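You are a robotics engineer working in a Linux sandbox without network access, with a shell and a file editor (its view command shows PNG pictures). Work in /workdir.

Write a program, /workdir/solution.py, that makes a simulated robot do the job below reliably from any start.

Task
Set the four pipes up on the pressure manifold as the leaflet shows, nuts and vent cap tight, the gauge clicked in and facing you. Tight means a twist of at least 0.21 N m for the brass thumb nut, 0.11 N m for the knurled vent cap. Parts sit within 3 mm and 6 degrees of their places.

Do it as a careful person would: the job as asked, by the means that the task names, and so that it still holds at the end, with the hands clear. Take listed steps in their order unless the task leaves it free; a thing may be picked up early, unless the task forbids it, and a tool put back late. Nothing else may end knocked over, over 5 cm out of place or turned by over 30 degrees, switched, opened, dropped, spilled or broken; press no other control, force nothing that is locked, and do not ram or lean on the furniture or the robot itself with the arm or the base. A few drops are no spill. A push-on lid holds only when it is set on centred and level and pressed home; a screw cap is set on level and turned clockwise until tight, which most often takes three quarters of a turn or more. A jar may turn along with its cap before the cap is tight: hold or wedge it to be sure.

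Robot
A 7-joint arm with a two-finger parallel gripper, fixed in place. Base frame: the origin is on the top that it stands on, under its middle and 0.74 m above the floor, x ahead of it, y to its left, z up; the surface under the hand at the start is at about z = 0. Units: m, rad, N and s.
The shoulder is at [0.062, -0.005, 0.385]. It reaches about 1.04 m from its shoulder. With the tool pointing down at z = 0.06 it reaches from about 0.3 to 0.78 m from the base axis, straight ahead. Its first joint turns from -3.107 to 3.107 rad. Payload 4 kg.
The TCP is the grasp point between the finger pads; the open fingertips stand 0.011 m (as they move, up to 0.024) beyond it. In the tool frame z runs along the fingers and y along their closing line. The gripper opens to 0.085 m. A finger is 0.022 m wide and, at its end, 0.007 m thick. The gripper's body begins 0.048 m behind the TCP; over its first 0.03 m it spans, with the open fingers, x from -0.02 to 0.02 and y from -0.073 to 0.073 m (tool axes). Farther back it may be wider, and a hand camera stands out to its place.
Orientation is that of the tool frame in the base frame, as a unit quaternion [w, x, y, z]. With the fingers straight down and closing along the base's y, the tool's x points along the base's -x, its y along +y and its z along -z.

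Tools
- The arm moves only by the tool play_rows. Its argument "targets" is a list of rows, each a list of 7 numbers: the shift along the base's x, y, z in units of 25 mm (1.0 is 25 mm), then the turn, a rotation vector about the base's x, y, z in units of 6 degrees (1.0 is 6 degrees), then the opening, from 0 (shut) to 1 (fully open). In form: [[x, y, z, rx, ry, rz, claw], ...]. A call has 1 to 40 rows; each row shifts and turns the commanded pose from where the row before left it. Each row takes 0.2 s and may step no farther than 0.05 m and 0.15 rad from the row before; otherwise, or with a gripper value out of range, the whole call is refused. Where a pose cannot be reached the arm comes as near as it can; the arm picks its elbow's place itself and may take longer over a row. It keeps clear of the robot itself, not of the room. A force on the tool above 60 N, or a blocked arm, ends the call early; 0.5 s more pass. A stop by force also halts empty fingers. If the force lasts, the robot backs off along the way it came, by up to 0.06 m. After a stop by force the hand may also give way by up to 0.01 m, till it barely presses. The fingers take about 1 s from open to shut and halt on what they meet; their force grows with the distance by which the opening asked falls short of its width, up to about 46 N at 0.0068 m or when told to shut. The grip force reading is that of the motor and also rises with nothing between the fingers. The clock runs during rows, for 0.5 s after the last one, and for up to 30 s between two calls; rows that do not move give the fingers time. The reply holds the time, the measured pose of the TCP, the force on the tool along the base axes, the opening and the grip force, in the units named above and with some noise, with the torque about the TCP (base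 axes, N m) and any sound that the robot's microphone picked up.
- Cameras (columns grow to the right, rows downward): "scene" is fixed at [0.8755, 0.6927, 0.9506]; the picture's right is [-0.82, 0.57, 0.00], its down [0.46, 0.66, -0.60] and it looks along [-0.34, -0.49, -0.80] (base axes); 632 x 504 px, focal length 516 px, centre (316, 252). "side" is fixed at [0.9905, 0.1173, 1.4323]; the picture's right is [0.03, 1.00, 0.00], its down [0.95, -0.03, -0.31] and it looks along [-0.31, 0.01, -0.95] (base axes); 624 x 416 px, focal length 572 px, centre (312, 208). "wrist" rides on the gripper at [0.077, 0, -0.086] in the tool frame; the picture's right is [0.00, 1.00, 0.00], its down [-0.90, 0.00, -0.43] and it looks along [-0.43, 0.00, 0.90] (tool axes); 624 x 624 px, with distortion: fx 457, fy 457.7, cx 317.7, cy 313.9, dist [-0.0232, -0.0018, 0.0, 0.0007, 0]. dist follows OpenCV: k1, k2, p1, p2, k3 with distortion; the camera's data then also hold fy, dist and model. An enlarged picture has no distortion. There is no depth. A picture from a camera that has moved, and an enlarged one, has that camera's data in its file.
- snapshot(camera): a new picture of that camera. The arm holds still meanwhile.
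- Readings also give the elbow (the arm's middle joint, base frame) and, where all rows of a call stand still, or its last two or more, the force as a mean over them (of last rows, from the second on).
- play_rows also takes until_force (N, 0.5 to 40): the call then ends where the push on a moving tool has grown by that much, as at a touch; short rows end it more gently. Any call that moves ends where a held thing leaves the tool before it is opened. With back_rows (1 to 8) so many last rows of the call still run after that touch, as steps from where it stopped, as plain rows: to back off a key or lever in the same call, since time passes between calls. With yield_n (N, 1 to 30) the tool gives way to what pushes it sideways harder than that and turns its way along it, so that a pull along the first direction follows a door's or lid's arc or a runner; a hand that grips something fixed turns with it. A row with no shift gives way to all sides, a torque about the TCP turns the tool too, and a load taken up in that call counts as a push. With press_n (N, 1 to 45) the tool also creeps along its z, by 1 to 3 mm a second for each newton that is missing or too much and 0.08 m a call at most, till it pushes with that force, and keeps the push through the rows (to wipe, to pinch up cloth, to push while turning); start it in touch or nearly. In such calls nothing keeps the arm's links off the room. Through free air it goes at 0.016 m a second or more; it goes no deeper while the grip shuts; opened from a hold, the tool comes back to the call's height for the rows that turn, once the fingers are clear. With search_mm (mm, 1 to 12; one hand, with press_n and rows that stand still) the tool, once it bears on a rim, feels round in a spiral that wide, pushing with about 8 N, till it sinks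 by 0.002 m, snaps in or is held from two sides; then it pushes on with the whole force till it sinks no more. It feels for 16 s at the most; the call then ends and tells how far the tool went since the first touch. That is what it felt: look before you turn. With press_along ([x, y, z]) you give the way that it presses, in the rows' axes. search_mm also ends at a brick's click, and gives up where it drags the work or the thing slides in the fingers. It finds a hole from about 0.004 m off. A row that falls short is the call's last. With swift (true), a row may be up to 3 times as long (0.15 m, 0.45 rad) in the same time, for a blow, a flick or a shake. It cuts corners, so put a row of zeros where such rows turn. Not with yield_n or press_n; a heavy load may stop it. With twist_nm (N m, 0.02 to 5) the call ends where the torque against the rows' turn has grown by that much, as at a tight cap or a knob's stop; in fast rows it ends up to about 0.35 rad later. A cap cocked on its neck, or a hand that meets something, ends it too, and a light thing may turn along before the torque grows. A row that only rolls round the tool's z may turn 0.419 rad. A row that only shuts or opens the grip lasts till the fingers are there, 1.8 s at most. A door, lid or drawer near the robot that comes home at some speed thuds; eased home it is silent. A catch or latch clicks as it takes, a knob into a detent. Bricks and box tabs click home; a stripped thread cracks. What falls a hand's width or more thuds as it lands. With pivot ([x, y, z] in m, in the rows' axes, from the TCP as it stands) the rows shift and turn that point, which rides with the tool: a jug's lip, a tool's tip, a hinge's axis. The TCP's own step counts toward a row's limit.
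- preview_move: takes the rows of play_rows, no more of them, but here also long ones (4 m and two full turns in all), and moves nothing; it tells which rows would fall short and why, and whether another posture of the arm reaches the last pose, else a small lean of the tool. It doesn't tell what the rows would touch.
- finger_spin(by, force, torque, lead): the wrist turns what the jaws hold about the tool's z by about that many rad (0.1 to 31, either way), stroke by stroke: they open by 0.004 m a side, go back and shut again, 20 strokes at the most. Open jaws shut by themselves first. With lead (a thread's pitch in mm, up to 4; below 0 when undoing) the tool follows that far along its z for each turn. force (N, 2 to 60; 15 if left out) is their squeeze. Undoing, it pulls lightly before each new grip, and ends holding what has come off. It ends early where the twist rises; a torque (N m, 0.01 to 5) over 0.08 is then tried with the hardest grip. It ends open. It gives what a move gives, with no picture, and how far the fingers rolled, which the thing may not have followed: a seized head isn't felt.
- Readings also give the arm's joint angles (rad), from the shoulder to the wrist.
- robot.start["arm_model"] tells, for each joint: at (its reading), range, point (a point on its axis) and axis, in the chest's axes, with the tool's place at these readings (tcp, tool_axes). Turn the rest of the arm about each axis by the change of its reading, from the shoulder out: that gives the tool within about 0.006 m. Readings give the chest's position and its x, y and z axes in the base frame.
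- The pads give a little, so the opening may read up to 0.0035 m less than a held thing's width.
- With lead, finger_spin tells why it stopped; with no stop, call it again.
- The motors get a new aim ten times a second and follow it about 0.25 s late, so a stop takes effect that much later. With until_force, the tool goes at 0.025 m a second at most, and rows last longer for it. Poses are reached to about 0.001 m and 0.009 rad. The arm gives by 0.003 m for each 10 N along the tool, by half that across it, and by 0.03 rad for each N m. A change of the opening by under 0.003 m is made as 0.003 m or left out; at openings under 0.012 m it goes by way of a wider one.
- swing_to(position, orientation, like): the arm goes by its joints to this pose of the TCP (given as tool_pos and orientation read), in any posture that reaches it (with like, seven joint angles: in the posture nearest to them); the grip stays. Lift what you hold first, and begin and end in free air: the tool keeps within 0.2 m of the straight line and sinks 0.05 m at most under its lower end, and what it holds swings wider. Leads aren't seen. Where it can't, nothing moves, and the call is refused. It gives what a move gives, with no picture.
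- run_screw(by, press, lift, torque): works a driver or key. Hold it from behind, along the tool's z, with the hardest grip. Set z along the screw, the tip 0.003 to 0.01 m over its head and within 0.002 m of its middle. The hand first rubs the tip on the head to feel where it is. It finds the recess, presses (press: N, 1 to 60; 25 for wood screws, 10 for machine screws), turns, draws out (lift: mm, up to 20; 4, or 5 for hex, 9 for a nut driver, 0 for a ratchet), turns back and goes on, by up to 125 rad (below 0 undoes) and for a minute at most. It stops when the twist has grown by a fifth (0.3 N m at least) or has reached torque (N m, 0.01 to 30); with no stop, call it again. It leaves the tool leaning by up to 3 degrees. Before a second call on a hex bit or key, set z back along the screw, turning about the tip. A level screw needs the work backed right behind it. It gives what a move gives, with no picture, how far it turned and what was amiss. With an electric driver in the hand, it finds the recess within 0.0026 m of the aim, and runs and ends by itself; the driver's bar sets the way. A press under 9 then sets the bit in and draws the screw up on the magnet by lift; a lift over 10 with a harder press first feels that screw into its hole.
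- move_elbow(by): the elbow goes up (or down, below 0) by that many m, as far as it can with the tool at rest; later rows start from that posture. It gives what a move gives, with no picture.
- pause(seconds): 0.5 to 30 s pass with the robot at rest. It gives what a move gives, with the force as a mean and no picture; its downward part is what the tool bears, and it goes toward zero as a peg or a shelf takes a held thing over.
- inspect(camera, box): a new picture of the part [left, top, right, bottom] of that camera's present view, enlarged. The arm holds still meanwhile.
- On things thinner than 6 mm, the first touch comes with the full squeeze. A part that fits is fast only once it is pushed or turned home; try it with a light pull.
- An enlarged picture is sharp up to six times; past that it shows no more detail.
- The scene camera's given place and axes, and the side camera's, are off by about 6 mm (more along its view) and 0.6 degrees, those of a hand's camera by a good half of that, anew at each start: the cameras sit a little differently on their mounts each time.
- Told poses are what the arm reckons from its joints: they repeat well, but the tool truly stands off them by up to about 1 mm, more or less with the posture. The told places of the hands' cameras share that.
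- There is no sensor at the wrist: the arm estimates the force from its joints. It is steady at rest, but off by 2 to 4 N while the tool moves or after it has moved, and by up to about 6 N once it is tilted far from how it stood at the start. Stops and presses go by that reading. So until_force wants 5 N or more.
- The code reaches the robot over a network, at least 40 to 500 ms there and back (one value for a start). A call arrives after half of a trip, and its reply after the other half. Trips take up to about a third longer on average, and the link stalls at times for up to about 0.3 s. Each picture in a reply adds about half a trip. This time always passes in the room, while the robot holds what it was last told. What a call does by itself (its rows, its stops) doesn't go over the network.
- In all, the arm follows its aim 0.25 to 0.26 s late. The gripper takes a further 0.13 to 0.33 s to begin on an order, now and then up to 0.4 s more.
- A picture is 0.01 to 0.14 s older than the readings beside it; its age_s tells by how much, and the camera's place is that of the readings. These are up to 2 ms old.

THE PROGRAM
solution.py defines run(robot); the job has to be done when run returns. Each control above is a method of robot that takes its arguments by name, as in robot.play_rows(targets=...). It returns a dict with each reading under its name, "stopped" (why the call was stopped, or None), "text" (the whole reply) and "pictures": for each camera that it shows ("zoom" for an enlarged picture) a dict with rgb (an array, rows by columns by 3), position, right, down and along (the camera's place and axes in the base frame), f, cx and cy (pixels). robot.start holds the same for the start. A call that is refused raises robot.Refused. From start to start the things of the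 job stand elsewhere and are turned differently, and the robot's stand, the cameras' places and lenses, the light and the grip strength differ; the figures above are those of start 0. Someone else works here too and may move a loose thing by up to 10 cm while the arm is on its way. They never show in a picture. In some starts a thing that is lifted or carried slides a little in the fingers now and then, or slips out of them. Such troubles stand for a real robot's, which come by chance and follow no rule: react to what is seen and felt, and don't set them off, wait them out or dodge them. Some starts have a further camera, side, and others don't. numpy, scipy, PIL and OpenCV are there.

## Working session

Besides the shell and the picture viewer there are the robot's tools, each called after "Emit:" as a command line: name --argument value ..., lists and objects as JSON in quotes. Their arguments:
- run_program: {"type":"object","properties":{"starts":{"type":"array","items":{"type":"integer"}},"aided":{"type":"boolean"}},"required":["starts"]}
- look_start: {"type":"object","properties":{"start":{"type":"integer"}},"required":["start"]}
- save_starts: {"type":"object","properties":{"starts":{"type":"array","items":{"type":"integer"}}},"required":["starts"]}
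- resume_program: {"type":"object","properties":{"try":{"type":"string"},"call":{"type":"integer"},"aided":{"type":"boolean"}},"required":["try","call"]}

Start 0 reads:
clock: 0.0
tool_pos: [0.5392, -0.0671, 0.3138]
orientation: [0.0, 0.0, 1.0, 0.0]
force: [0.0, 0.0, 0.0]
wrist_torque: [0.0, 0.0, 0.0]
grip_width: 0.0851
gripper_force: 0.1
joint angles: [0.408, 0.607, 0.909, 1.536, -0.496, 1.243, -2.564]
elbow: [0.2871, 0.0901, 0.7271]
chest position: [-0.0001, 0.0001, 0.3846]
chest axes: [[1.0, 0.0, 0.0], [0.0, 1.0, 0.0], [0.0, 0.0, 1.0]]
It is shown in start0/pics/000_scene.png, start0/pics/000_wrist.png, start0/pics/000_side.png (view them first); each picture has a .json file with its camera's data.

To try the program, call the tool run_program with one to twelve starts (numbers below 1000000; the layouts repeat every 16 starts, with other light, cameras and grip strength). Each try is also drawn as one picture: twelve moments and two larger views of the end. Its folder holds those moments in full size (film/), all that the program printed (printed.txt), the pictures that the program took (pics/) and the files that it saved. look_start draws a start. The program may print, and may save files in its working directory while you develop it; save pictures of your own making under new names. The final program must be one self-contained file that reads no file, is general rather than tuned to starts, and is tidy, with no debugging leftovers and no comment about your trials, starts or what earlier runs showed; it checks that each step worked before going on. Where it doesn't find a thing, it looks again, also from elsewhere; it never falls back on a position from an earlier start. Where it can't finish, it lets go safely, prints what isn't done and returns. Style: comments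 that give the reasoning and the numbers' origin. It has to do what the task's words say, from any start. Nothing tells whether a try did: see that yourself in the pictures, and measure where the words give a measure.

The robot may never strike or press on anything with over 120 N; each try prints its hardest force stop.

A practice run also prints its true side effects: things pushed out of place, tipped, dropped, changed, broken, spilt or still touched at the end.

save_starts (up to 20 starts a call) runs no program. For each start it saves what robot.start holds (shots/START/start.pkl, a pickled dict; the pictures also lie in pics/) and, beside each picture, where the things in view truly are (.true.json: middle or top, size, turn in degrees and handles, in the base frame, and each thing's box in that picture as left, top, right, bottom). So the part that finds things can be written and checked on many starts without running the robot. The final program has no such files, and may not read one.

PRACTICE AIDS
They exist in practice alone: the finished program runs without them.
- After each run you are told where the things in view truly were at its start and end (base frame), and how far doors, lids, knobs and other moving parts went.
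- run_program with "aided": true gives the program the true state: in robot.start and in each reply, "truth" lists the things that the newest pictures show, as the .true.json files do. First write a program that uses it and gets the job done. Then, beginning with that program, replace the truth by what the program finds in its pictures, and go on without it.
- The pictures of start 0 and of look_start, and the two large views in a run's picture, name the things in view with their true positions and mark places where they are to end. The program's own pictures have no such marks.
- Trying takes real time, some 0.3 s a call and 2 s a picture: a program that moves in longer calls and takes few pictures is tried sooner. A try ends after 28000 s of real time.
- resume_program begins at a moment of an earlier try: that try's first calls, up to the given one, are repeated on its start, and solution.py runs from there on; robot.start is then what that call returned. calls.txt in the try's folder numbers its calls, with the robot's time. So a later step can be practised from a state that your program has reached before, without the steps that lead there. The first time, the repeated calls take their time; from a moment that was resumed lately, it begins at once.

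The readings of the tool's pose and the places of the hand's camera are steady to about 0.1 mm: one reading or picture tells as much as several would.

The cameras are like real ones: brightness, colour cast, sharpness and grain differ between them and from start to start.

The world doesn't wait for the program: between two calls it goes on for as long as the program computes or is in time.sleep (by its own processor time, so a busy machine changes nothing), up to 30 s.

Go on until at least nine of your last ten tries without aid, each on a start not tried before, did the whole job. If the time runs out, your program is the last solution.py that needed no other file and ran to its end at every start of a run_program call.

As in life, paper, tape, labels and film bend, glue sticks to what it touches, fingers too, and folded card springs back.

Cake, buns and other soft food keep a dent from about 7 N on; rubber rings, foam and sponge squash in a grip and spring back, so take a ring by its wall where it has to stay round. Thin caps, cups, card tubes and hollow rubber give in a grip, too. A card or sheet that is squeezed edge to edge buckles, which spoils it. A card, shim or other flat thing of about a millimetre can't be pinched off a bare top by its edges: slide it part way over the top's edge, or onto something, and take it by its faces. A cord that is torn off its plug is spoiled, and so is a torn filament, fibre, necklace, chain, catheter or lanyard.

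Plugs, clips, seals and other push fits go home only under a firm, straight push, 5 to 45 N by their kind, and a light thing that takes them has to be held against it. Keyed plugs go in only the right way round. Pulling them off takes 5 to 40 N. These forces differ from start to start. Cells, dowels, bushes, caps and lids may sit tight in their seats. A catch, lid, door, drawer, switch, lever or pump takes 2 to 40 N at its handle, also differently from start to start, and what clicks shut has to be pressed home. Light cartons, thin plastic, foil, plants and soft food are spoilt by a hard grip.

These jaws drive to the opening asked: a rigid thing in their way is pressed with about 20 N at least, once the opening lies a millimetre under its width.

```bash
cd /workdir; ls -laR . | head -50; cat start0/pics/*.json; nproc; free -g; python3 -c "import cv2, scipy, numpy; print(cv2.__version__, scipy.__version__, numpy.__version__)"; pip list 2>/dev/null
```

```text
.:
total 16
drwxr-xr-x  4 agent agent 4096 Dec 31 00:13 .
drwxr-xr-x 22 root  root  4096 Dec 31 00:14 ..
drwxr-xr-x  2 agent agent 4096 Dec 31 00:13 pics
drwxr-xr-x  3 agent agent 4096 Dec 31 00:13 start0

./pics:
total 8
drwxr-xr-x 2 agent agent 4096 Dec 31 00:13 .
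drwxr-xr-x 4 agent agent 4096 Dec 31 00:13 ..

./start0:
total 12
drwxr-xr-x 3 agent agent 4096 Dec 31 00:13 .
drwxr-xr-x 4 agent agent 4096 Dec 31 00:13 ..
drwxr-xr-x 2 agent agent 4096 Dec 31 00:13 pics

./start0/pics:
total 1252
drwxr-xr-x 2 agent agent   4096 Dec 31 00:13 .
drwxr-xr-x 3 agent agent   4096 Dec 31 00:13 ..
-rw-r--r-- 1 agent agent    198 Jan  1  1970 000_scene.json
-rw-r--r-- 1 agent agent 466708 Jan  1  1970 000_scene.png
-rw-r--r-- 1 agent agent    197 Jan  1  1970 000_side.json
-rw-r--r-- 1 agent agent 378154 Jan  1  1970 000_side.png
-rw-r--r-- 1 agent agent    270 Jan  1  1970 000_wrist.json
-rw-r--r-- 1 agent agent 411770 Jan  1  1970 000_wrist.png
{"position": [0.8755, 0.6927, 0.9506], "right": [-0.8228, 0.5683, 0.0], "down": [0.4564, 0.6609, -0.5958], "along": [-0.3386, -0.4902, -0.8031], "f": 516.0, "cx": 316.0, "cy": 252.0, "age_s": 0.084}{"position": [0.9905, 0.1173, 1.4323], "right": [0.0322, 0.9995, 0.0], "down": [0.9507, -0.0307, -0.3085], "along": [-0.3084, 0.0099, -0.9512], "f": 571.5, "cx": 312.0, "cy": 208.0, "age_s": 0.086}{"position": [0.4621, -0.0668, 0.3997], "right": [-0.001, 1.0, -0.0005], "down": [0.9025, 0.0011, 0.4308], "along": [0.4308, -0.0, -0.9025], "f": 457.0, "cx": 317.7, "cy": 313.9, "fy": 457.7, "dist": [-0.0232, -0.0018, 0.0, 0.0007, 0], "model": "radial", "age_s": 0.093}2
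               total        used        free      shared  buff/cache   available
Mem:               3           0           3           0           0           3
Swap:              0           0           0
4.12.0 1.16.1 2.3.5
```

View /workdir/start0/pics/000_scene.png

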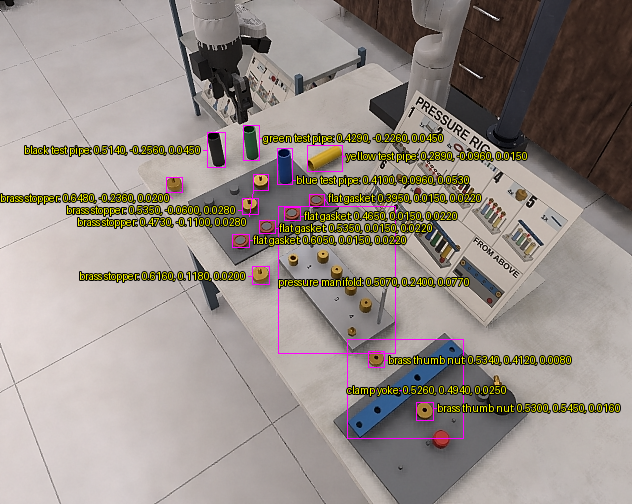

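View /workdir/start0/pics/000_wrist.png

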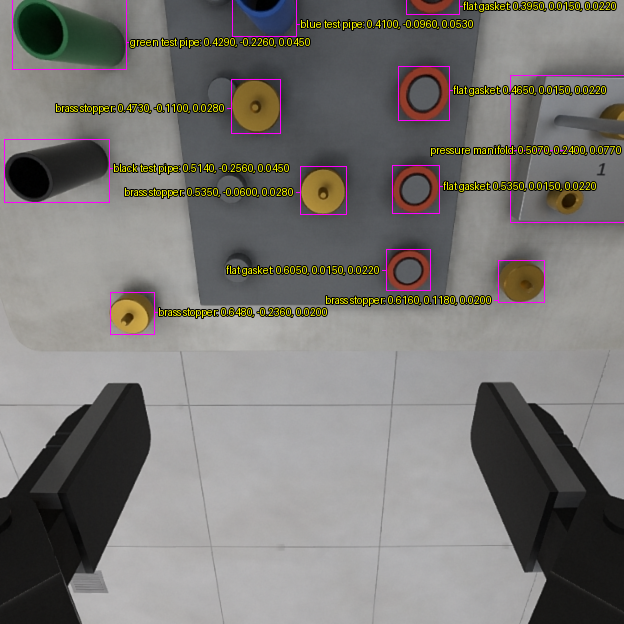

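View /workdir/start0/pics/000_side.png

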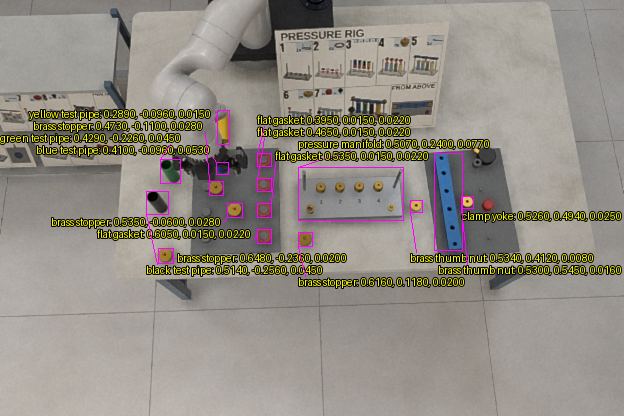

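Emit:
save_starts --starts '[0,1,2,3,4,5,6,7,8,9,10,11,12,13,14,15]'

```text
shots/0: start.pkl, pics/000_scene.true.json, pics/000_wrist.true.json, pics/000_side.true.json
shots/1: start.pkl, pics/000_scene.true.json, pics/000_wrist.true.json, pics/000_side.true.json
shots/2: start.pkl, pics/000_scene.true.json, pics/000_wrist.true.json, pics/000_side.true.json
shots/3: start.pkl, pics/000_scene.true.json, pics/000_wrist.true.json, pics/000_side.true.json
shots/4: start.pkl, pics/000_scene.true.json, pics/000_wrist.true.json, pics/000_side.true.json
shots/5: start.pkl, pics/000_scene.true.json, pics/000_wrist.true.json, pics/000_side.true.json
shots/6: start.pkl, pics/000_scene.true.json, pics/000_wrist.true.json, pics/000_side.true.json
shots/7: start.pkl, pics/000_scene.true.json, pics/000_wrist.true.json, pics/000_side.true.json
shots/8: start.pkl, pics/000_scene.true.json, pics/000_wrist.true.json, pics/000_side.true.json
shots/9: start.pkl, pics/000_scene.true.json, pics/000_wrist.true.json, pics/000_side.true.json
shots/10: start.pkl, pics/000_scene.true.json, pics/000_wrist.true.json, pics/000_side.true.json
shots/11: start.pkl, pics/000_scene.true.json, pics/000_wrist.true.json, pics/000_side.true.json
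shots/12: start.pkl, pics/000_scene.true.json, pics/000_wrist.true.json, pics/000_side.true.json
shots/13: start.pkl, pics/000_scene.true.json, pics/000_wrist.true.json, pics/000_side.true.json
shots/14: start.pkl, pics/000_scene.true.json, pics/000_wrist.true.json, pics/000_side.true.json
shots/15: start.pkl, pics/000_scene.true.json, pics/000_wrist.true.json, pics/000_side.true.json
```

```bash
cd /workdir; ls -R shots | head -40; cat shots/0/pics/*side*.true.json
```

```text
shots:
0
1
10
11
12
13
14
15
2
3
4
5
6
7
8
9

shots/0:
pics
start.pkl

shots/0/pics:
000_scene.json
000_scene.png
000_scene.true.json
000_side.json
000_side.png
000_side.true.json
000_wrist.json
000_wrist.png
000_wrist.true.json

shots/1:
pics
start.pkl

shots/1/pics:
000_scene.json
000_scene.png
{"time_s": 0.0, "things": [{"name": "pressure manifold", "centre": [0.507, 0.24, 0.077], "size": [0.27, 0.11, 0.154], "yaw": 90.0, "tilt": 0, "foot_top_z": [0.0, 0.154], "box": [298, 167, 403, 220]}, {"name": "flat gasket", "centre": [0.605, 0.015, 0.022], "size": [0.037, 0.037, 0.004], "yaw": 90.0, "tilt": 0, "foot_top_z": [0.02, 0.024], "box": [257, 229, 271, 243]}, {"name": "blue test pipe", "centre": [0.41, -0.096, 0.053], "size": [0.032, 0.032, 0.09], "yaw": 16.0, "tilt": 0, "foot_top_z": [0.008, 0.098], "box": [216, 162, 228, 174]}, {"name": "brass stopper", "centre": [0.648, -0.236, 0.02], "size": [0.036, 0.036, 0.039], "yaw": 160.0, "tilt": 0, "foot_top_z": [0.0, 0.039], "box": [158, 248, 173, 263]}, {"name": "flat gasket", "centre": [0.535, 0.015, 0.022], "size": [0.037, 0.037, 0.004], "yaw": 90.0, "tilt": 0, "foot_top_z": [0.02, 0.024], "box": [257, 203, 271, 217]}, {"name": "green test pipe", "centre": [0.429, -0.226, 0.045], "size": [0.032, 0.032, 0.09], "yaw": 55.0, "tilt": 0, "foot_top_z":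 [0.0, 0.09], "box": [160, 159, 180, 183]}, {"name": "brass stopper", "centre": [0.535, -0.06, 0.028], "size": [0.036, 0.036, 0.039], "yaw": 90.0, "tilt": 0, "foot_top_z": [0.008, 0.047], "box": [227, 203, 242, 217]}, {"name": "flat gasket", "centre": [0.465, 0.015, 0.022], "size": [0.037, 0.037, 0.004], "yaw": 90.0, "tilt": 0, "foot_top_z": [0.02, 0.024], "box": [257, 178, 271, 191]}, {"name": "black test pipe", "centre": [0.514, -0.256, 0.045], "size": [0.032, 0.032, 0.09], "yaw": 76.0, "tilt": 0, "foot_top_z": [0.0, 0.09], "box": [146, 191, 168, 214]}, {"name": "brass stopper", "centre": [0.473, -0.11, 0.028], "size": [0.036, 0.036, 0.039], "yaw": 39.0, "tilt": 4, "foot_top_z": [0.007, 0.05], "box": [209, 181, 223, 195]}, {"name": "flat gasket", "centre": [0.395, 0.015, 0.022], "size": [0.037, 0.037, 0.004], "yaw": 90.0, "tilt": 0, "foot_top_z": [0.02, 0.024], "box": [257, 153, 271, 166]}, {"name": "yellow test pipe", "centre": [0.289, -0.096, 0.015], "size": [0.032, 0.032, 0.09], "yaw": 92.0, "tilt": 90, "foot_top_z": [-0.004, 0.035], "box": [217, 110, 229, 144]}, {"name": "brass stopper", "centre": [0.616, 0.118, 0.02], "size": [0.036, 0.036, 0.039], "yaw": -135.0, "tilt": 0, "foot_top_z": [0.0, 0.039], "box": [298, 232, 312, 246]}, {"name": "clamp yoke", "centre": [0.526, 0.494, 0.025], "size": [0.262, 0.034, 0.01], "yaw": -178.0, "tilt": 0, "foot_top_z": [0.02, 0.03], "box": [434, 153, 462, 250]}, {"name": "brass thumb nut", "centre": [0.534, 0.412, 0.008], "size": [0.03, 0.03, 0.016], "yaw": -18.0, "tilt": 0, "foot_top_z": [0.0, 0.016], "box": [410, 200, 422, 212]}, {"name": "brass thumb nut", "centre": [0.53, 0.545, 0.016], "size": [0.03, 0.03, 0.016], "yaw": -176.0, "tilt": 0, "foot_top_z": [0.008, 0.024], "box": [461, 196, 473, 208]}]}
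```

```bash
cd /workdir; python3 - <<'E'
import pickle, json, numpy as np, cv2
s=pickle.load(open('shots/0/start.pkl','rb'))
for k,v in s.items():
    if k!='pictures': print(k, v)
for k,v in s['pictures'].items(): print(k,{a:(b if a!='rgb' else b.shape) for a,b in v.items()})
ims=[]
for i in range(16):
    s=pickle.load(open(f'shots/{i}/start.pkl','rb'))
    print(i, s['tool_pos'], s['orientation'], {k:(v['rgb'].shape, np.round(v['position'],2), v['f']) for k,v in s['pictures'].items()})
    im=cv2.resize(s['pictures']['scene']['rgb'],(632,504))
    ims.append(im[:,:,::-1])
import os
os.makedirs('dbg',exist_ok=True)
for j in range(4):
    cv2.imwrite(f'dbg/scenes{j}.png',np.vstack([np.hstack(ims[4*j:4*j+2]),np.hstack(ims[4*j+2:4*j+4])]))
E
```

```text
stopped None
text clock: 0.0
tool_pos: [0.5392, -0.0671, 0.3138]
orientation: [0.0, 0.0, 1.0, 0.0]
force: [0.0, 0.0, 0.0]
wrist_torque: [0.0, 0.0, 0.0]
grip_width: 0.0851
gripper_force: 0.1
joint angles: [0.408, 0.607, 0.909, 1.536, -0.496, 1.243, -2.564]
elbow: [0.2871, 0.0901, 0.7271]
chest position: [-0.0001, 0.0001, 0.3846]
chest axes: [[1.0, 0.0, 0.0], [0.0, 1.0, 0.0], [0.0, 0.0, 1.0]]
clock 0.0
tool_pos [0.5392, -0.0671, 0.3138]
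orientation [0.0, 0.0, 1.0, 0.0]
force [0.0, 0.0, 0.0]
wrist_torque [0.0, 0.0, 0.0]
grip_width 0.0851
gripper_force 0.1
joint angles [0.408, 0.607, 0.909, 1.536, -0.496, 1.243, -2.564]
elbow [0.2871, 0.0901, 0.7271]
chest position [-0.0001, 0.0001, 0.3846]
chest axes [[1.0, 0.0, 0.0], [0.0, 1.0, 0.0], [0.0, 0.0, 1.0]]
arm_model {'at': [0.40771, 0.60755, 0.90984, 1.53659, -0.4962, 1.24267, -2.56459], 'range': [[-3.05433, 3.05433], [-2.19911, 2.19911], [-3.05433, 3.05433], [0.03491, 2.53073], [-3.05433, 3.05433], [-2.04204, 2.04204], [-3.05433, 3.05433]], 'point': [[0.06, 0.0, -0.1283], [0.0621, -0.0049, 0.0], [0.1749, 0.0368, 0.1728], [0.2874, 0.0897, 0.3426], [0.455, -0.0128, 0.2726], [0.5391, -0.0674, 0.2385], [0.5392, -0.0672, 0.0711]], 'axis': [[0.0, 0.0, 1.0], [-0.3965, 0.918, 0.0], [-0.524, -0.2263, -0.8211], [0.3516, 0.8206, -0.4506], [-0.7932, 0.5168, 0.3221], [0.5459, 0.8378, 0.0002], [-0.0002, -0.0001, 1.0]], 'slides': [False, False, False, False, False, False, False], 'tcp': [0.5392, -0.0672, -0.071], 'tool_axes': [[-1.0, 0.0005, -0.0002], [0.0005, 1.0, 0.0001], [0.0002, 0.0001, -1.0]]}
scene {'position': array([0.8755, 0.6927, 0.9506]), 'right': array([-0.8228,  0.5683,  0.    ]), 'down': array([ 0.4564,  0.6609, -0.5958]), 'along': array([-0.3386, -0.4902, -0.8031]), 'f': 516.0, 'cx': 316.0, 'cy': 252.0, 'age_s': 0.084, 'rgb': (504, 632, 3)}
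wrist {'position': array([ 0.4621, -0.0668,  0.3997]), 'right': array([-1.e-03,  1.e+00, -5.e-04]), 'down': array([0.9025, 0.0011, 0.4308]), 'along': array([ 0.4308, -0.    , -0.9025]), 'f': 457.0, 'cx': 317.7, 'cy': 313.9, 'fy': 457.7, 'dist': array([-0.0232, -0.0018,  0.    ,  0.0007,  0.    ]), 'model': 'radial', 'age_s': 0.093, 'rgb': (624, 624, 3)}
side {'position': array([0.9905, 0.1173, 1.4323]), 'right': array([0.0322, 0.9995, 0.    ]), 'down': array([ 0.9507, -0.0307, -0.3085]), 'along': array([-0.3084,  0.0099, -0.9512]), 'f': 571.5, 'cx': 312.0, 'cy': 208.0, 'age_s': 0.086, 'rgb': (416, 624, 3)}
0 [0.5392, -0.0671, 0.3138] [0.0, 0.0, 1.0, 0.0] {'scene': ((504, 632, 3), array([0.88, 0.69, 0.95]), 516.0), 'wrist': ((624, 624, 3), array([ 0.46, -0.07,  0.4 ]), 457.0), 'side': ((416, 624, 3), array([0.99, 0.12, 1.43]), 571.5)}
1 [0.5432, -0.02, 0.346] [0.0, 0.0, 1.0, 0.0] {'scene': ((504, 632, 3), array([0.73, 0.6 , 0.86]), 493.0), 'wrist': ((624, 624, 3), array([ 0.47, -0.02,  0.43]), 457.0), 'side': ((416, 624, 3), array([ 0.82, -0.08,  1.08]), 568.4)}
2 [0.4564, 0.2885, 0.2827] [0.001, -0.002, 1.0, 0.0] {'scene': ((504, 632, 3), array([ 1.17, -0.16,  0.91]), 544.6), 'wrist': ((624, 624, 3), array([0.38, 0.29, 0.37]), 457.0), 'side': ((416, 624, 3), array([0.72, 0.37, 1.16]), 484.3)}
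3 [0.4835, -0.2478, 0.3168] [0.0, 0.0, 1.0, 0.0] {'scene': ((504, 632, 3), array([1.66, 0.03, 0.94]), 692.4), 'wrist': ((624, 624, 3), array([ 0.41, -0.25,  0.4 ]), 457.0), 'side': ((416, 624, 3), array([0.78, 0.27, 1.1 ]), 435.8)}
4 [0.3455, 0.3359, 0.261] [0.0, 0.0, 1.0, 0.0] {'scene': ((504, 632, 3), array([1.26, 1.17, 1.42]), 692.4), 'wrist': ((624, 624, 3), array([0.27, 0.34, 0.35]), 457.0), 'side': ((416, 624, 3), array([0.78, 0.1 , 1.14]), 527.1)}
5 [0.5154, -0.1713, 0.3135] [0.0, -0.001, 1.0, 0.0] {'scene': ((504, 632, 3), array([0.49, 0.94, 0.77]), 586.4), 'wrist': ((624, 624, 3), array([ 0.44, -0.17,  0.4 ]), 457.0), 'side': ((416, 624, 3), array([0.72, 0.43, 1.12]), 561.7)}
6 [0.4097, 0.3571, 0.2599] [0.0, -0.001, 1.0, 0.0] {'scene': ((504, 632, 3), array([ 1.39, -0.05,  0.68]), 629.6), 'wrist': ((624, 624, 3), array([0.33, 0.36, 0.35]), 457.0), 'side': ((416, 624, 3), array([0.67, 0.16, 1.18]), 488.7)}
7 [0.4645, 0.308, 0.2553] [0.0, 0.0, 1.0, 0.0] {'scene': ((504, 632, 3), array([ 0.92, -0.57,  0.9 ]), 566.6), 'wrist': ((624, 624, 3), array([0.39, 0.31, 0.34]), 457.0), 'side': ((416, 624, 3), array([ 0.57, -0.12,  1.13]), 370.9)}
8 [0.5413, 0.0507, 0.34] [0.001, 0.001, 1.0, 0.0] {'scene': ((504, 632, 3), array([0.85, 1.02, 0.74]), 600.6), 'wrist': ((624, 624, 3), array([0.46, 0.05, 0.43]), 457.0), 'side': ((416, 624, 3), array([0.91, 0.24, 1.15]), 538.6)}
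9 [0.55, -0.14, 0.3042] [0.0, -0.001, 1.0, 0.0] {'scene': ((504, 632, 3), array([1.14, 0.46, 0.8 ]), 557.8), 'wrist': ((624, 624, 3), array([ 0.47, -0.14,  0.39]), 457.0), 'side': ((416, 624, 3), array([ 0.87, -0.32,  1.1 ]), 426.7)}
10 [0.5187, 0.2475, 0.2706] [0.0, 0.0, 1.0, 0.0] {'scene': ((504, 632, 3), array([ 1.31, -0.88,  0.9 ]), 692.4), 'wrist': ((624, 624, 3), array([0.44, 0.25, 0.36]), 457.0), 'side': ((416, 624, 3), array([0.78, 0.03, 1.17]), 532.6)}
11 [0.4541, 0.299, 0.2633] [0.0, 0.0, 1.0, 0.001] {'scene': ((504, 632, 3), array([ 0.9 , -0.61,  0.77]), 610.1), 'wrist': ((624, 624, 3), array([0.38, 0.3 , 0.35]), 457.0), 'side': ((416, 624, 3), array([0.9 , 0.14, 1.08]), 526.3)}
12 [0.3615, 0.2309, 0.2675] [0.0, 0.001, 1.0, 0.0] {'scene': ((504, 632, 3), array([ 1.02, -0.54,  0.76]), 651.5), 'wrist': ((624, 624, 3), array([0.28, 0.23, 0.35]), 457.0), 'side': ((416, 624, 3), array([0.99, 0.17, 1.15]), 571.5)}
13 [0.4132, 0.3451, 0.2566] [0.001, 0.0, 1.0, 0.0] {'scene': ((504, 632, 3), array([ 1.02, -0.44,  0.97]), 661.9), 'wrist': ((624, 624, 3), array([0.34, 0.35, 0.34]), 457.0), 'side': ((416, 624, 3), array([0.87, 0.3 , 1.14]), 571.5)}
14 [0.4248, -0.3384, 0.3093] [0.0, -0.001, 1.0, 0.0] {'scene': ((504, 632, 3), array([1.14, 0.08, 0.88]), 449.9), 'wrist': ((624, 624, 3), array([ 0.35, -0.34,  0.4 ]), 457.0), 'side': ((416, 624, 3), array([ 0.47, -0.45,  1.49]), 461.9)}
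15 [0.4087, 0.0881, 0.2712] [-0.001, 0.001, 1.0, 0.0] {'scene': ((504, 632, 3), array([ 0.83, -0.52,  0.78]), 578.8), 'wrist': ((624, 624, 3), array([0.33, 0.09, 0.36]), 457.0), 'side': ((416, 624, 3), array([0.85, 0.42, 1.12]), 539.6)}
```

View /workdir/dbg/scenes0.png

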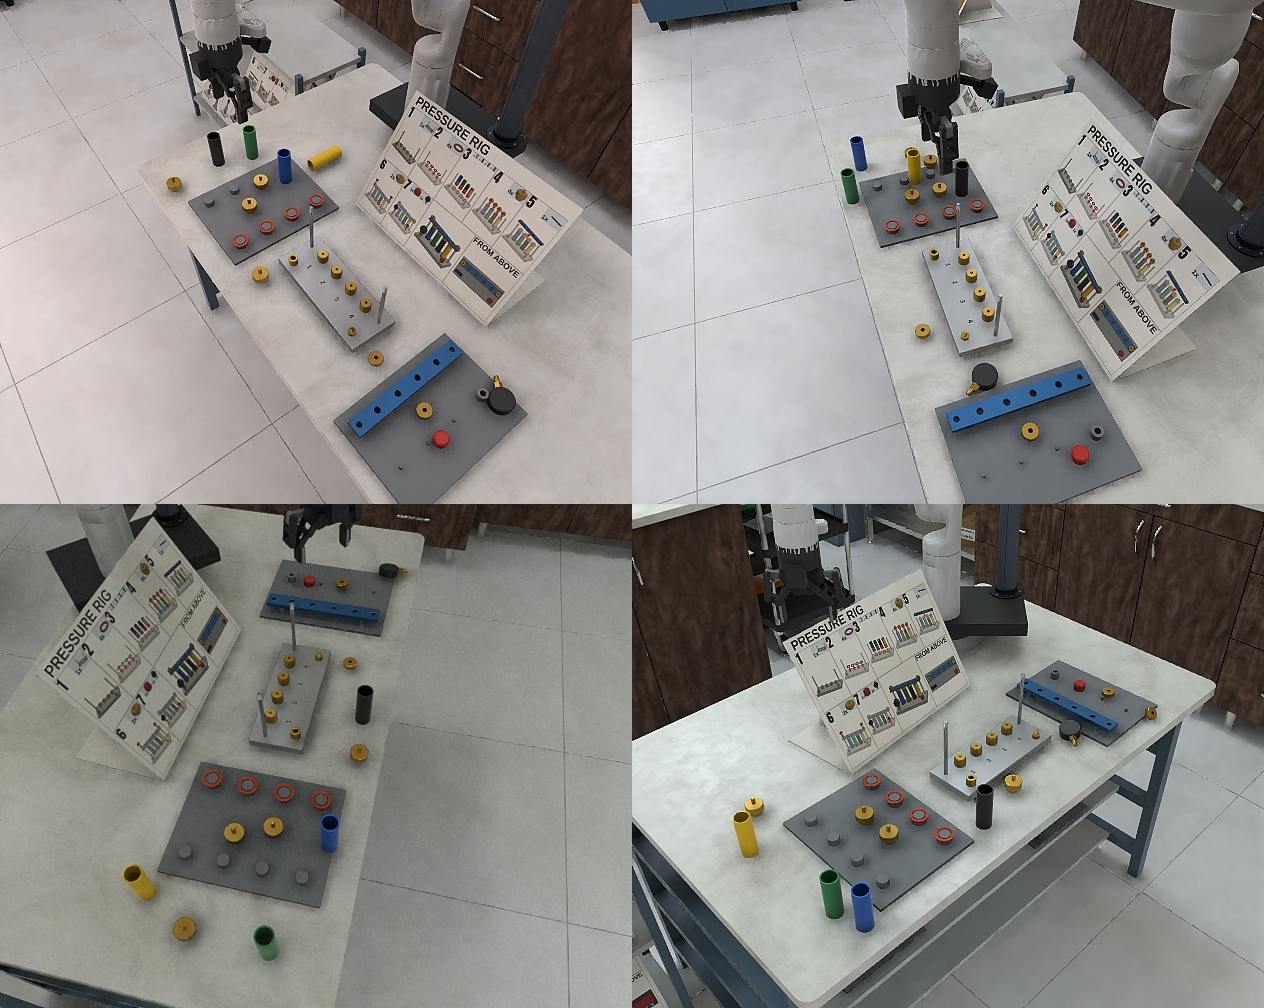

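View /workdir/dbg/scenes1.png

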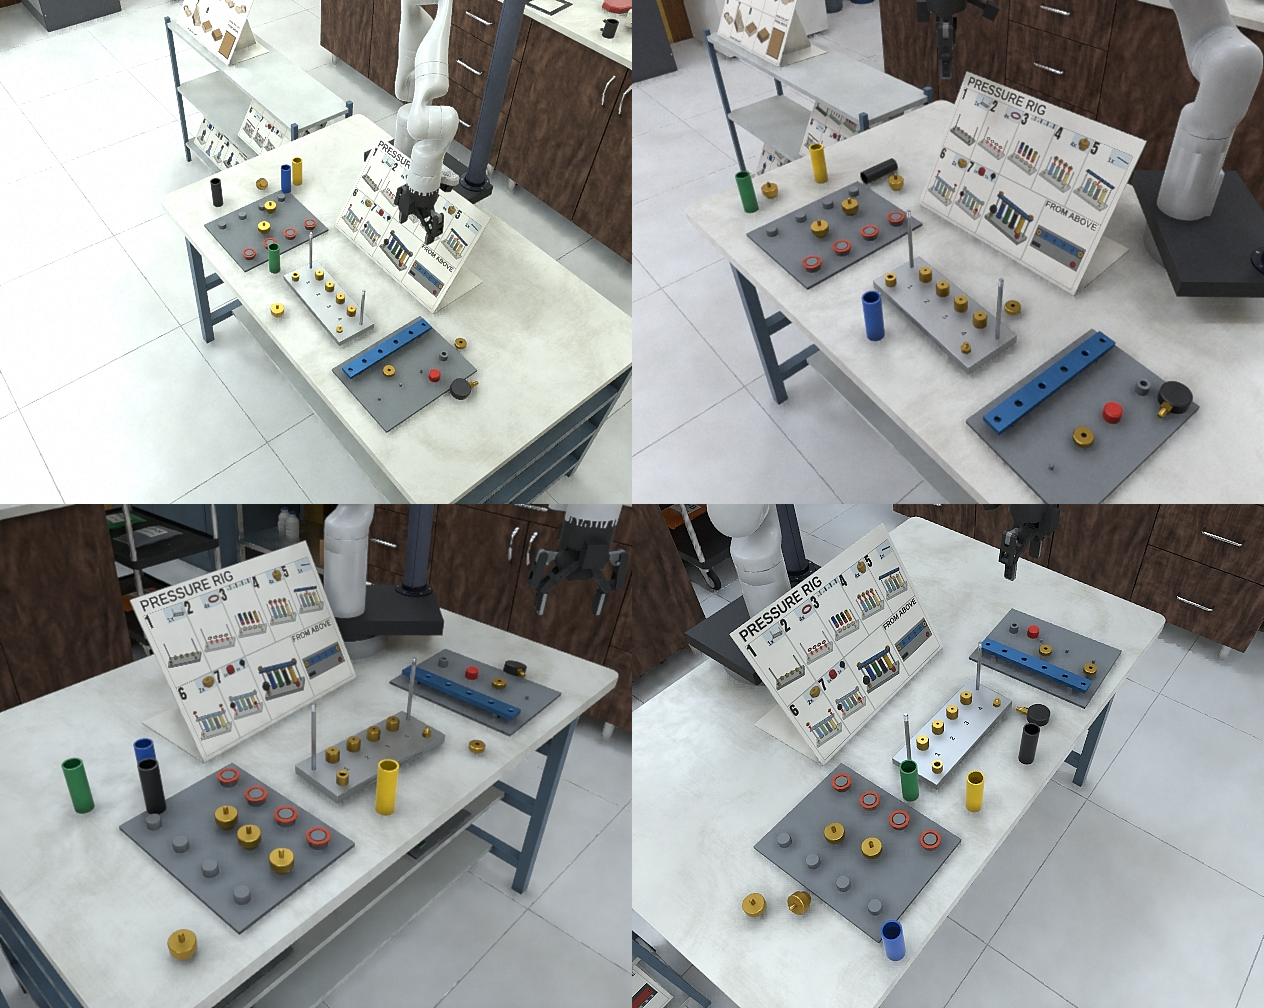

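View /workdir/dbg/scenes2.png

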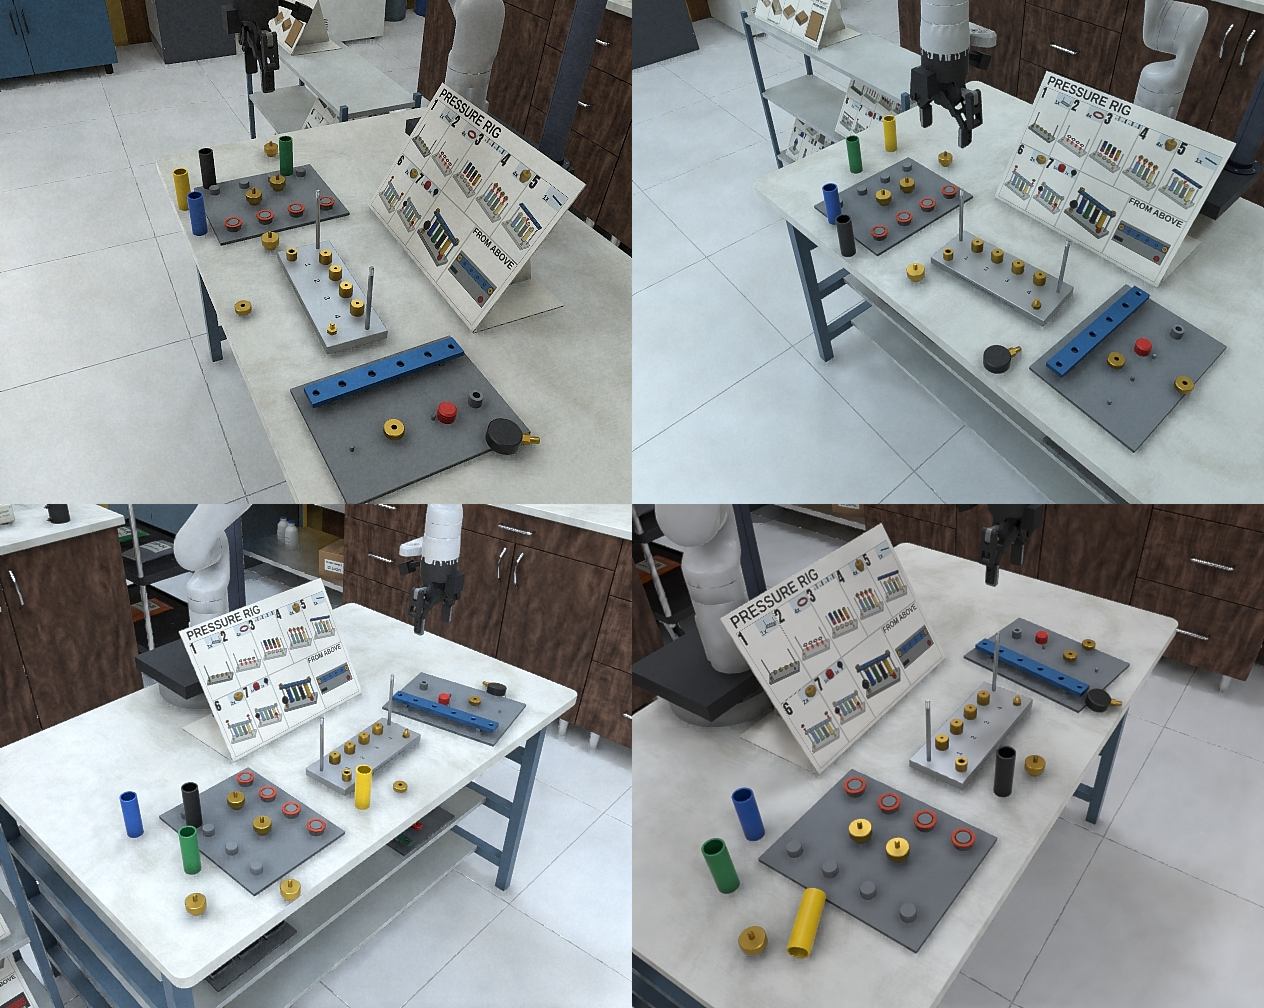

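View /workdir/dbg/scenes3.png

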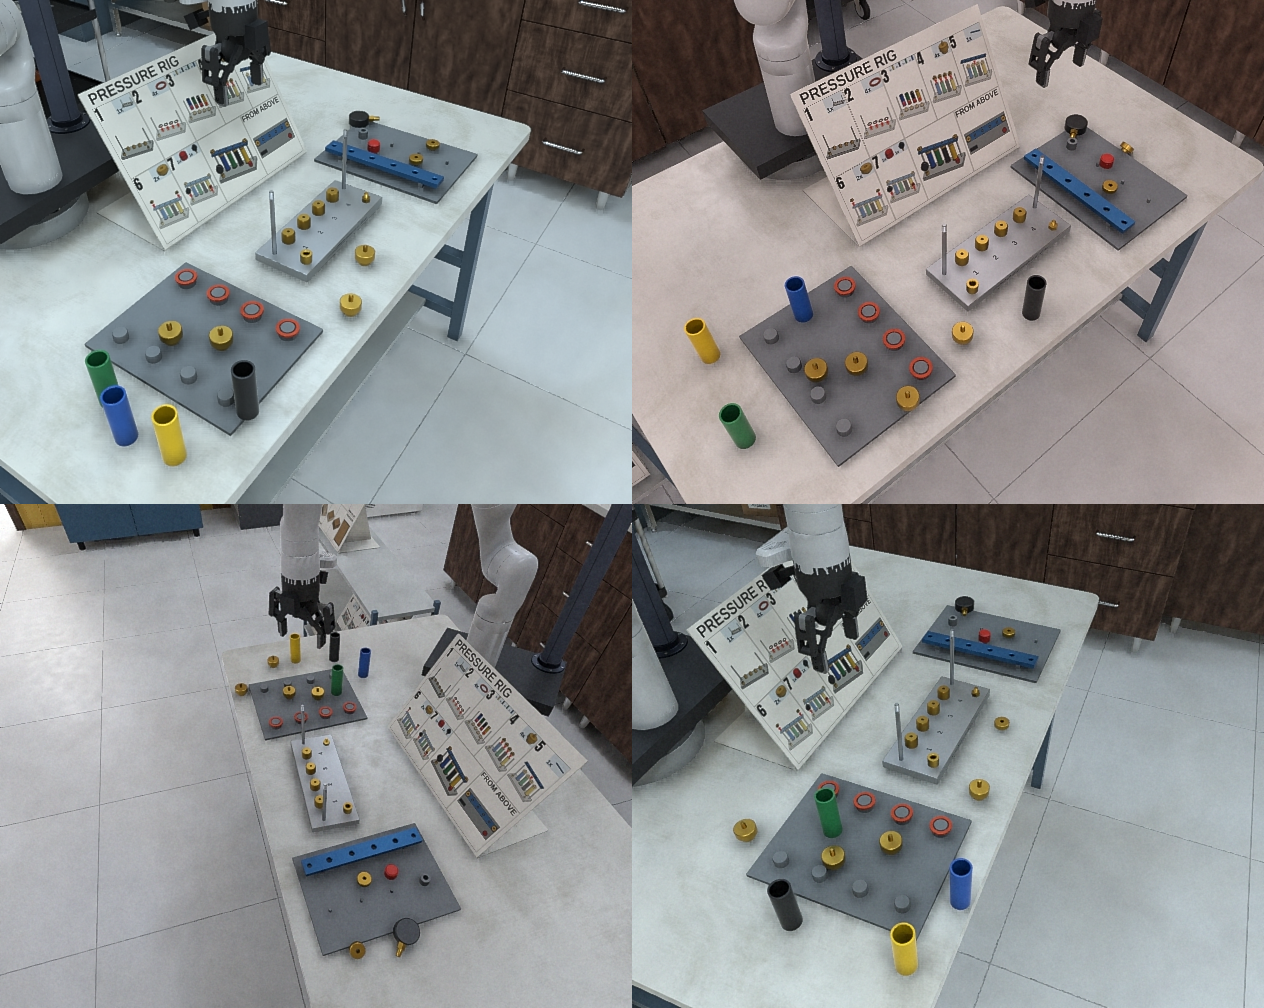

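```bash
cd /workdir; cat > solution.py <<'E'
import numpy as np
def run(robot):
    for box in ([270,20,440,135],[275,45,345,95],[330,40,400,90],[375,35,445,85],[275,85,345,135],[330,80,400,130],[375,78,445,128],[290,150,410,230],[425,140,525,240]):
        r=robot.inspect(camera='side', box=box)
        print(r['text'], {k:(v if k!='rgb' else v.shape) for k,v in r['pictures']['zoom'].items()})
    for box in ([350,80,600,330],[400,200,520,320],[460,350,540,430]):
        r=robot.inspect(camera='scene', box=box)
        print(r['text'], {k:(v if k!='rgb' else v.shape) for k,v in r['pictures']['zoom'].items()})
E
python3 - <<'E'
import json,glob
for i in range(16):
    d={}
    for f in glob.glob(f'/workdir/shots/{i}/pics/*.true.json'):
        for t in json.load(open(f))['things']:
            d[(t['name'],tuple(t['centre']))]=t
    print('---',i)
    for k in sorted(d):
        t=d[k]
        if 'gasket' in k[0] and i>1: continue
        print(' ',t['name'][:14],t['centre'],t['yaw'],t['tilt'], {a:b for a,b in t.items() if a not in('name','centre','yaw','tilt','box','size','foot_top_z')} or '')
E
```

```text
--- 0
  black test pip [0.514, -0.256, 0.045] 76.0 0 
  blue test pipe [0.41, -0.096, 0.053] 16.0 0 
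  brass stopper [0.473, -0.11, 0.028] 39.0 4 
  brass stopper [0.535, -0.06, 0.028] 90.0 0 
  brass stopper [0.616, 0.118, 0.02] -135.0 0 
  brass stopper [0.648, -0.236, 0.02] 160.0 0 
  brass thumb nu [0.53, 0.545, 0.016] -176.0 0 
  brass thumb nu [0.534, 0.412, 0.008] -18.0 0 
  clamp yoke [0.526, 0.494, 0.025] -178.0 0 
  flat gasket [0.395, 0.015, 0.022] 90.0 0 
  flat gasket [0.465, 0.015, 0.022] 90.0 0 
  flat gasket [0.535, 0.015, 0.022] 90.0 0 
  flat gasket [0.605, 0.015, 0.022] 90.0 0 
  green test pip [0.429, -0.226, 0.045] 55.0 0 
  pressure manif [0.507, 0.24, 0.077] 90.0 0 
  yellow test pi [0.289, -0.096, 0.015] 92.0 90 
--- 1
  black test pip [0.411, -0.249, 0.053] -177.0 0 
  blue test pipe [0.625, -0.437, 0.045] 78.0 0 
  brass stopper [0.453, -0.371, 0.028] 86.0 0 
  brass stopper [0.465, -0.26, 0.028] 90.0 0 
  brass stopper [0.489, -0.427, 0.02] 70.0 0 
  brass stopper [0.535, -0.26, 0.028] 90.0 0 
  brass thumb nu [0.506, 0.352, 0.016] -33.0 0 
  brass thumb nu [0.619, 0.1, 0.008] -43.0 0 
  clamp yoke [0.5, 0.295, 0.025] 180.0 0 
  flat gasket [0.395, -0.185, 0.022] 90.0 0 
  flat gasket [0.465, -0.185, 0.022] 90.0 0 
  flat gasket [0.535, -0.185, 0.022] 90.0 0 
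  flat gasket [0.605, -0.185, 0.022] 90.0 0 
  green test pip [0.672, -0.322, 0.045] 95.0 0 
  pressure manif [0.511, 0.041, 0.077] 88.0 0 
  yellow test pi [0.507, -0.33, 0.053] 113.0 0 
--- 2
  black test pip [0.646, 0.265, 0.045] -41.0 0 
  blue test pipe [0.848, 0.053, 0.053] -16.0 0 
  brass stopper [0.722, 0.203, 0.02] 117.0 0 
  brass stopper [0.747, -0.081, 0.028] 48.0 0 
  brass stopper [0.774, -0.017, 0.028] 135.0 0 
  brass stopper [0.85, -0.226, 0.02] -167.0 0 
  brass thumb nu [0.297, 0.446, 0.017] -171.0 10 
  brass thumb nu [0.514, 0.324, 0.008] -20.0 0 
  clamp yoke [0.347, 0.359, 0.025] -135.0 0 
  green test pip [0.947, -0.126, 0.045] 154.0 0 
  pressure manif [0.523, 0.17, 0.077] 135.0 0 
  yellow test pi [0.752, -0.254, 0.045] 140.0 0 
--- 3
  black test pip [0.721, 0.089, 0.045] -149.0 0 
  blue test pipe [0.958, -0.115, 0.045] -52.0 0 
  brass stopper [0.623, 0.151, 0.02] 46.0 0 
  brass stopper [0.695, -0.356, 0.02] -4.0 0 
  brass stopper [0.725, -0.138, 0.028] 135.0 0 
  brass stopper [0.774, -0.088, 0.028] 135.0 0 
  brass thumb nu [0.3, 0.398, 0.016] 175.0 0 
  brass thumb nu [0.375, 0.482, 0.012] 68.0 46 
  clamp yoke [0.358, 0.288, 0.025] -133.0 0 
  green test pip [0.932, -0.169, 0.045] -9.0 0 
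  pressure manif [0.53, 0.113, 0.077] 137.0 0 
  yellow test pi [0.797, -0.343, 0.045] -37.0 0 
--- 4
  black test pip [0.56, -0.288, 0.045] -92.0 0 
  blue test pipe [0.358, -0.212, 0.053] 87.0 1 
  brass stopper [0.41, -0.274, 0.016] -26.0 139 
  brass stopper [0.453, -0.158, 0.028] 109.0 2 
  brass stopper [0.516, -0.095, 0.028] -117.0 0 
  brass stopper [0.653, 0.18, 0.02] -59.0 0 
  brass thumb nu [0.335, 0.534, 0.008] -131.0 0 
  brass thumb nu [0.54, 0.497, 0.016] -72.0 0 
  clamp yoke [0.5, 0.445, 0.025] 180.0 0 
  green test pip [0.57, 0.042, 0.045] 158.0 0 
  pressure manif [0.525, 0.227, 0.077] 87.0 0 
  yellow test pi [0.304, -0.23, 0.045] -174.0 0 
--- 5
  black test pip [0.68, -0.257, 0.015] 135.0 90 
  blue test pipe [0.63, 0.249, 0.045] -146.0 0 
  brass stopper [0.636, -0.206, 0.02] -40.0 0 
  brass stopper [0.724, -0.096, 0.028] 173.0 0 
  brass stopper [0.774, -0.017, 0.028] 135.0 0 
  brass stopper [0.919, -0.17, 0.02] -35.0 0 
  brass thumb nu [0.307, 0.456, 0.016] 131.0 0 
  brass thumb nu [0.39, 0.19, 0.008] 40.0 0 
  clamp yoke [0.339, 0.359, 0.025] -139.0 0 
  green test pip [0.95, -0.118, 0.045] 58.0 0 
  pressure manif [0.518, 0.199, 0.077] 131.0 0 
  yellow test pi [0.817, -0.239, 0.045] -116.0 0 
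--- 6
  black test pip [0.634, -0.314, 0.053] 36.0 0 
  blue test pipe [0.568, -0.338, 0.045] 21.0 0 
  brass stopper [0.672, -0.195, 0.028] -76.0 0 
  brass stopper [0.715, -0.156, 0.028] 136.0 0 
  brass stopper [0.763, -0.105, 0.028] 136.0 0 
  brass stopper [0.902, -0.223, 0.02] -102.0 0 
  brass thumb nu [0.243, 0.322, 0.016] 137.0 0 
  brass thumb nu [0.459, 0.234, 0.008] 112.0 0 
  clamp yoke [0.286, 0.228, 0.025] -133.0 0 
  green test pip [0.623, -0.436, 0.045] 152.0 0 
  pressure manif [0.484, 0.042, 0.077] 131.0 0 
  yellow test pi [0.622, 0.054, 0.045] -128.0 0 
--- 7
  black test pip [0.642, 0.085, 0.045] 120.0 0 
  blue test pipe [0.674, -0.368, 0.045] -54.0 0 
  brass stopper [0.445, -0.449, 0.02] -108.0 0 
  brass stopper [0.463, -0.276, 0.028] 169.0 0 
  brass stopper [0.501, -0.405, 0.019] 178.0 61 
  brass stopper [0.535, -0.26, 0.028] 90.0 0 
  brass thumb nu [0.521, 0.364, 0.016] -117.0 0 
  brass thumb nu [0.633, 0.369, 0.016] -137.0 0 
  clamp yoke [0.528, 0.302, 0.025] -176.0 0 
  green test pip [0.509, -0.12, 0.045] -107.0 0 
  pressure manif [0.49, 0.05, 0.077] 90.0 0 
  yellow test pi [0.619, -0.069, 0.045] -89.0 0 
--- 8
  black test pip [0.608, -0.168, 0.053] -148.0 0 
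  blue test pipe [0.671, -0.011, 0.045] 144.0 0 
  brass stopper [0.423, -0.267, 0.02] -73.0 0 
  brass stopper [0.467, -0.095, 0.028] 32.0 0 
  brass stopper [0.535, -0.06, 0.028] 90.0 0 
  brass stopper [0.552, 0.097, 0.02] 91.0 0 
  brass thumb nu [0.539, 0.59, 0.016] 91.0 0 
  brass thumb nu [0.66, 0.258, 0.008] 56.0 0 
  clamp yoke [0.501, 0.494, 0.025] -179.0 0 
  green test pip [0.423, -0.156, 0.053] -126.0 0 
  pressure manif [0.505, 0.278, 0.077] 88.0 0 
  yellow test pi [0.678, -0.116, 0.045] 27.0 0 
--- 9
  black test pip [0.679, -0.3, 0.045] -176.0 0 
  blue test pipe [0.641, -0.396, 0.053] -123.0 0 
  brass stopper [0.304, -0.392, 0.02] 136.0 0 
  brass stopper [0.454, -0.366, 0.028] 58.0 0 
  brass stopper [0.524, -0.368, 0.028] -33.0 0 
  brass stopper [0.629, -0.143, 0.02] 18.0 0 
  brass thumb nu [0.492, 0.36, 0.016] -60.0 0 
  brass thumb nu [0.53, 0.255, 0.016] 51.0 0 
  clamp yoke [0.495, 0.199, 0.025] 178.0 0 
  green test pip [0.48, -0.53, 0.045] -34.0 0 
  pressure manif [0.511, -0.025, 0.077] 96.0 0 
  yellow test pi [0.355, -0.543, 0.045] 180.0 0 
--- 10
  black test pip [0.423, -0.338, 0.053] 120.0 0 
  blue test pipe [0.357, -0.431, 0.045] 136.0 0 
  brass stopper [0.442, -0.248, 0.028] 110.0 0 
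  brass stopper [0.535, -0.26, 0.028] 90.0 0 
  brass stopper [0.6, -0.465, 0.02] 165.0 0 
  brass stopper [0.687, -0.329, 0.02] 109.0 0 
  brass thumb nu [0.549, 0.416, 0.016] 102.0 0 
  brass thumb nu [0.632, 0.033, 0.008] -169.0 0 
  clamp yoke [0.53, 0.315, 0.025] -168.0 0 
  green test pip [0.513, -0.41, 0.045] -93.0 0 
  pressure manif [0.504, 0.065, 0.077] 94.0 0 
  yellow test pi [0.608, -0.057, 0.045] 125.0 0 
--- 11
  black test pip [0.601, 0.054, 0.045] 73.0 0 
  blue test pipe [0.311, -0.238, 0.045] -115.0 0 
  brass stopper [0.455, -0.382, 0.02] 101.0 0 
  brass stopper [0.465, -0.16, 0.028] 90.0 0 
  brass stopper [0.535, -0.16, 0.028] 90.0 0 
  brass stopper [0.627, 0.123, 0.02] 165.0 0 
  brass thumb nu [0.545, 0.464, 0.016] 82.0 0 
  brass thumb nu [0.562, 0.526, 0.016] -29.0 0 
  clamp yoke [0.493, 0.376, 0.025] 172.0 0 
  green test pip [0.348, -0.329, 0.045] -6.0 0 
  pressure manif [0.49, 0.15, 0.077] 90.0 0 
  yellow test pi [0.495, -0.321, 0.015] 27.0 90 
--- 12
  black test pip [0.642, -0.133, 0.053] -17.0 0 
  blue test pipe [0.526, -0.253, 0.045] -65.0 0 
  brass stopper [0.464, -0.095, 0.028] -64.0 0 
  brass stopper [0.535, -0.06, 0.028] 90.0 0 
  brass stopper [0.614, 0.236, 0.02] 166.0 0 
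  brass stopper [0.657, 0.116, 0.02] 35.0 0 
  brass thumb nu [0.547, 0.563, 0.016] -119.0 0 
  brass thumb nu [0.55, 0.637, 0.016] -137.0 0 
  clamp yoke [0.5, 0.501, 0.025] -179.0 0 
  green test pip [0.463, -0.222, 0.045] -45.0 0 
  pressure manif [0.504, 0.266, 0.077] 91.0 0 
  yellow test pi [0.601, -0.238, 0.045] -63.0 0 
--- 13
  black test pip [0.637, 0.084, 0.045] -109.0 0 
  blue test pipe [0.39, -0.219, 0.053] -114.0 0 
  brass stopper [0.503, -0.265, 0.028] 96.0 0 
  brass stopper [0.535, -0.21, 0.028] 90.0 0 
  brass stopper [0.598, -0.04, 0.02] 97.0 0 
  brass stopper [0.635, -0.185, 0.028] 93.0 0 
  brass thumb nu [0.48, 0.522, 0.013] 6.0 49 
  brass thumb nu [0.535, 0.404, 0.016] -49.0 0 
  clamp yoke [0.5, 0.345, 0.025] 180.0 0 
  green test pip [0.517, -0.407, 0.045] -76.0 0 
  pressure manif [0.506, 0.133, 0.077] 92.0 0 
  yellow test pi [0.353, -0.378, 0.045] -140.0 0 
--- 14
  black test pip [0.095, -0.417, 0.045] 147.0 0 
  blue test pipe [0.121, -0.304, 0.045] -179.0 0 
  brass stopper [0.215, -0.566, 0.02] -73.0 0 
  brass stopper [0.286, -0.371, 0.028] 45.0 0 
  brass stopper [0.322, -0.445, 0.028] -108.0 0 
  brass stopper [0.37, -0.578, 0.02] -170.0 0 
  brass thumb nu [0.734, -0.021, 0.016] 69.0 0 
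  brass thumb nu [0.864, 0.024, 0.011] 144.0 36 
  clamp yoke [0.68, -0.05, 0.025] 136.0 0 
  green test pip [0.239, -0.335, 0.053] 156.0 0 
  pressure manif [0.543, -0.219, 0.077] -139.0 0 
  yellow test pi [0.159, -0.519, 0.045] 146.0 0 
--- 15
  black test pip [0.462, -0.214, 0.045] 108.0 0 
  blue test pipe [0.68, -0.09, 0.045] 14.0 0 
  brass stopper [0.311, -0.109, 0.02] -146.0 0 
  brass stopper [0.475, -0.107, 0.028] 104.0 1 
  brass stopper [0.546, -0.049, 0.028] 29.0 0 
  brass stopper [0.636, 0.115, 0.02] -38.0 0 
  brass thumb nu [0.539, 0.59, 0.016] 90.0 0 
  brass thumb nu [0.618, 0.298, 0.008] 168.0 0 
  clamp yoke [0.5, 0.495, 0.025] 180.0 0 
  green test pip [0.439, -0.051, 0.053] -1.0 0 
  pressure manif [0.508, 0.245, 0.077] 89.0 0 
  yellow test pi [0.646, -0.211, 0.045] -168.0 0 
```

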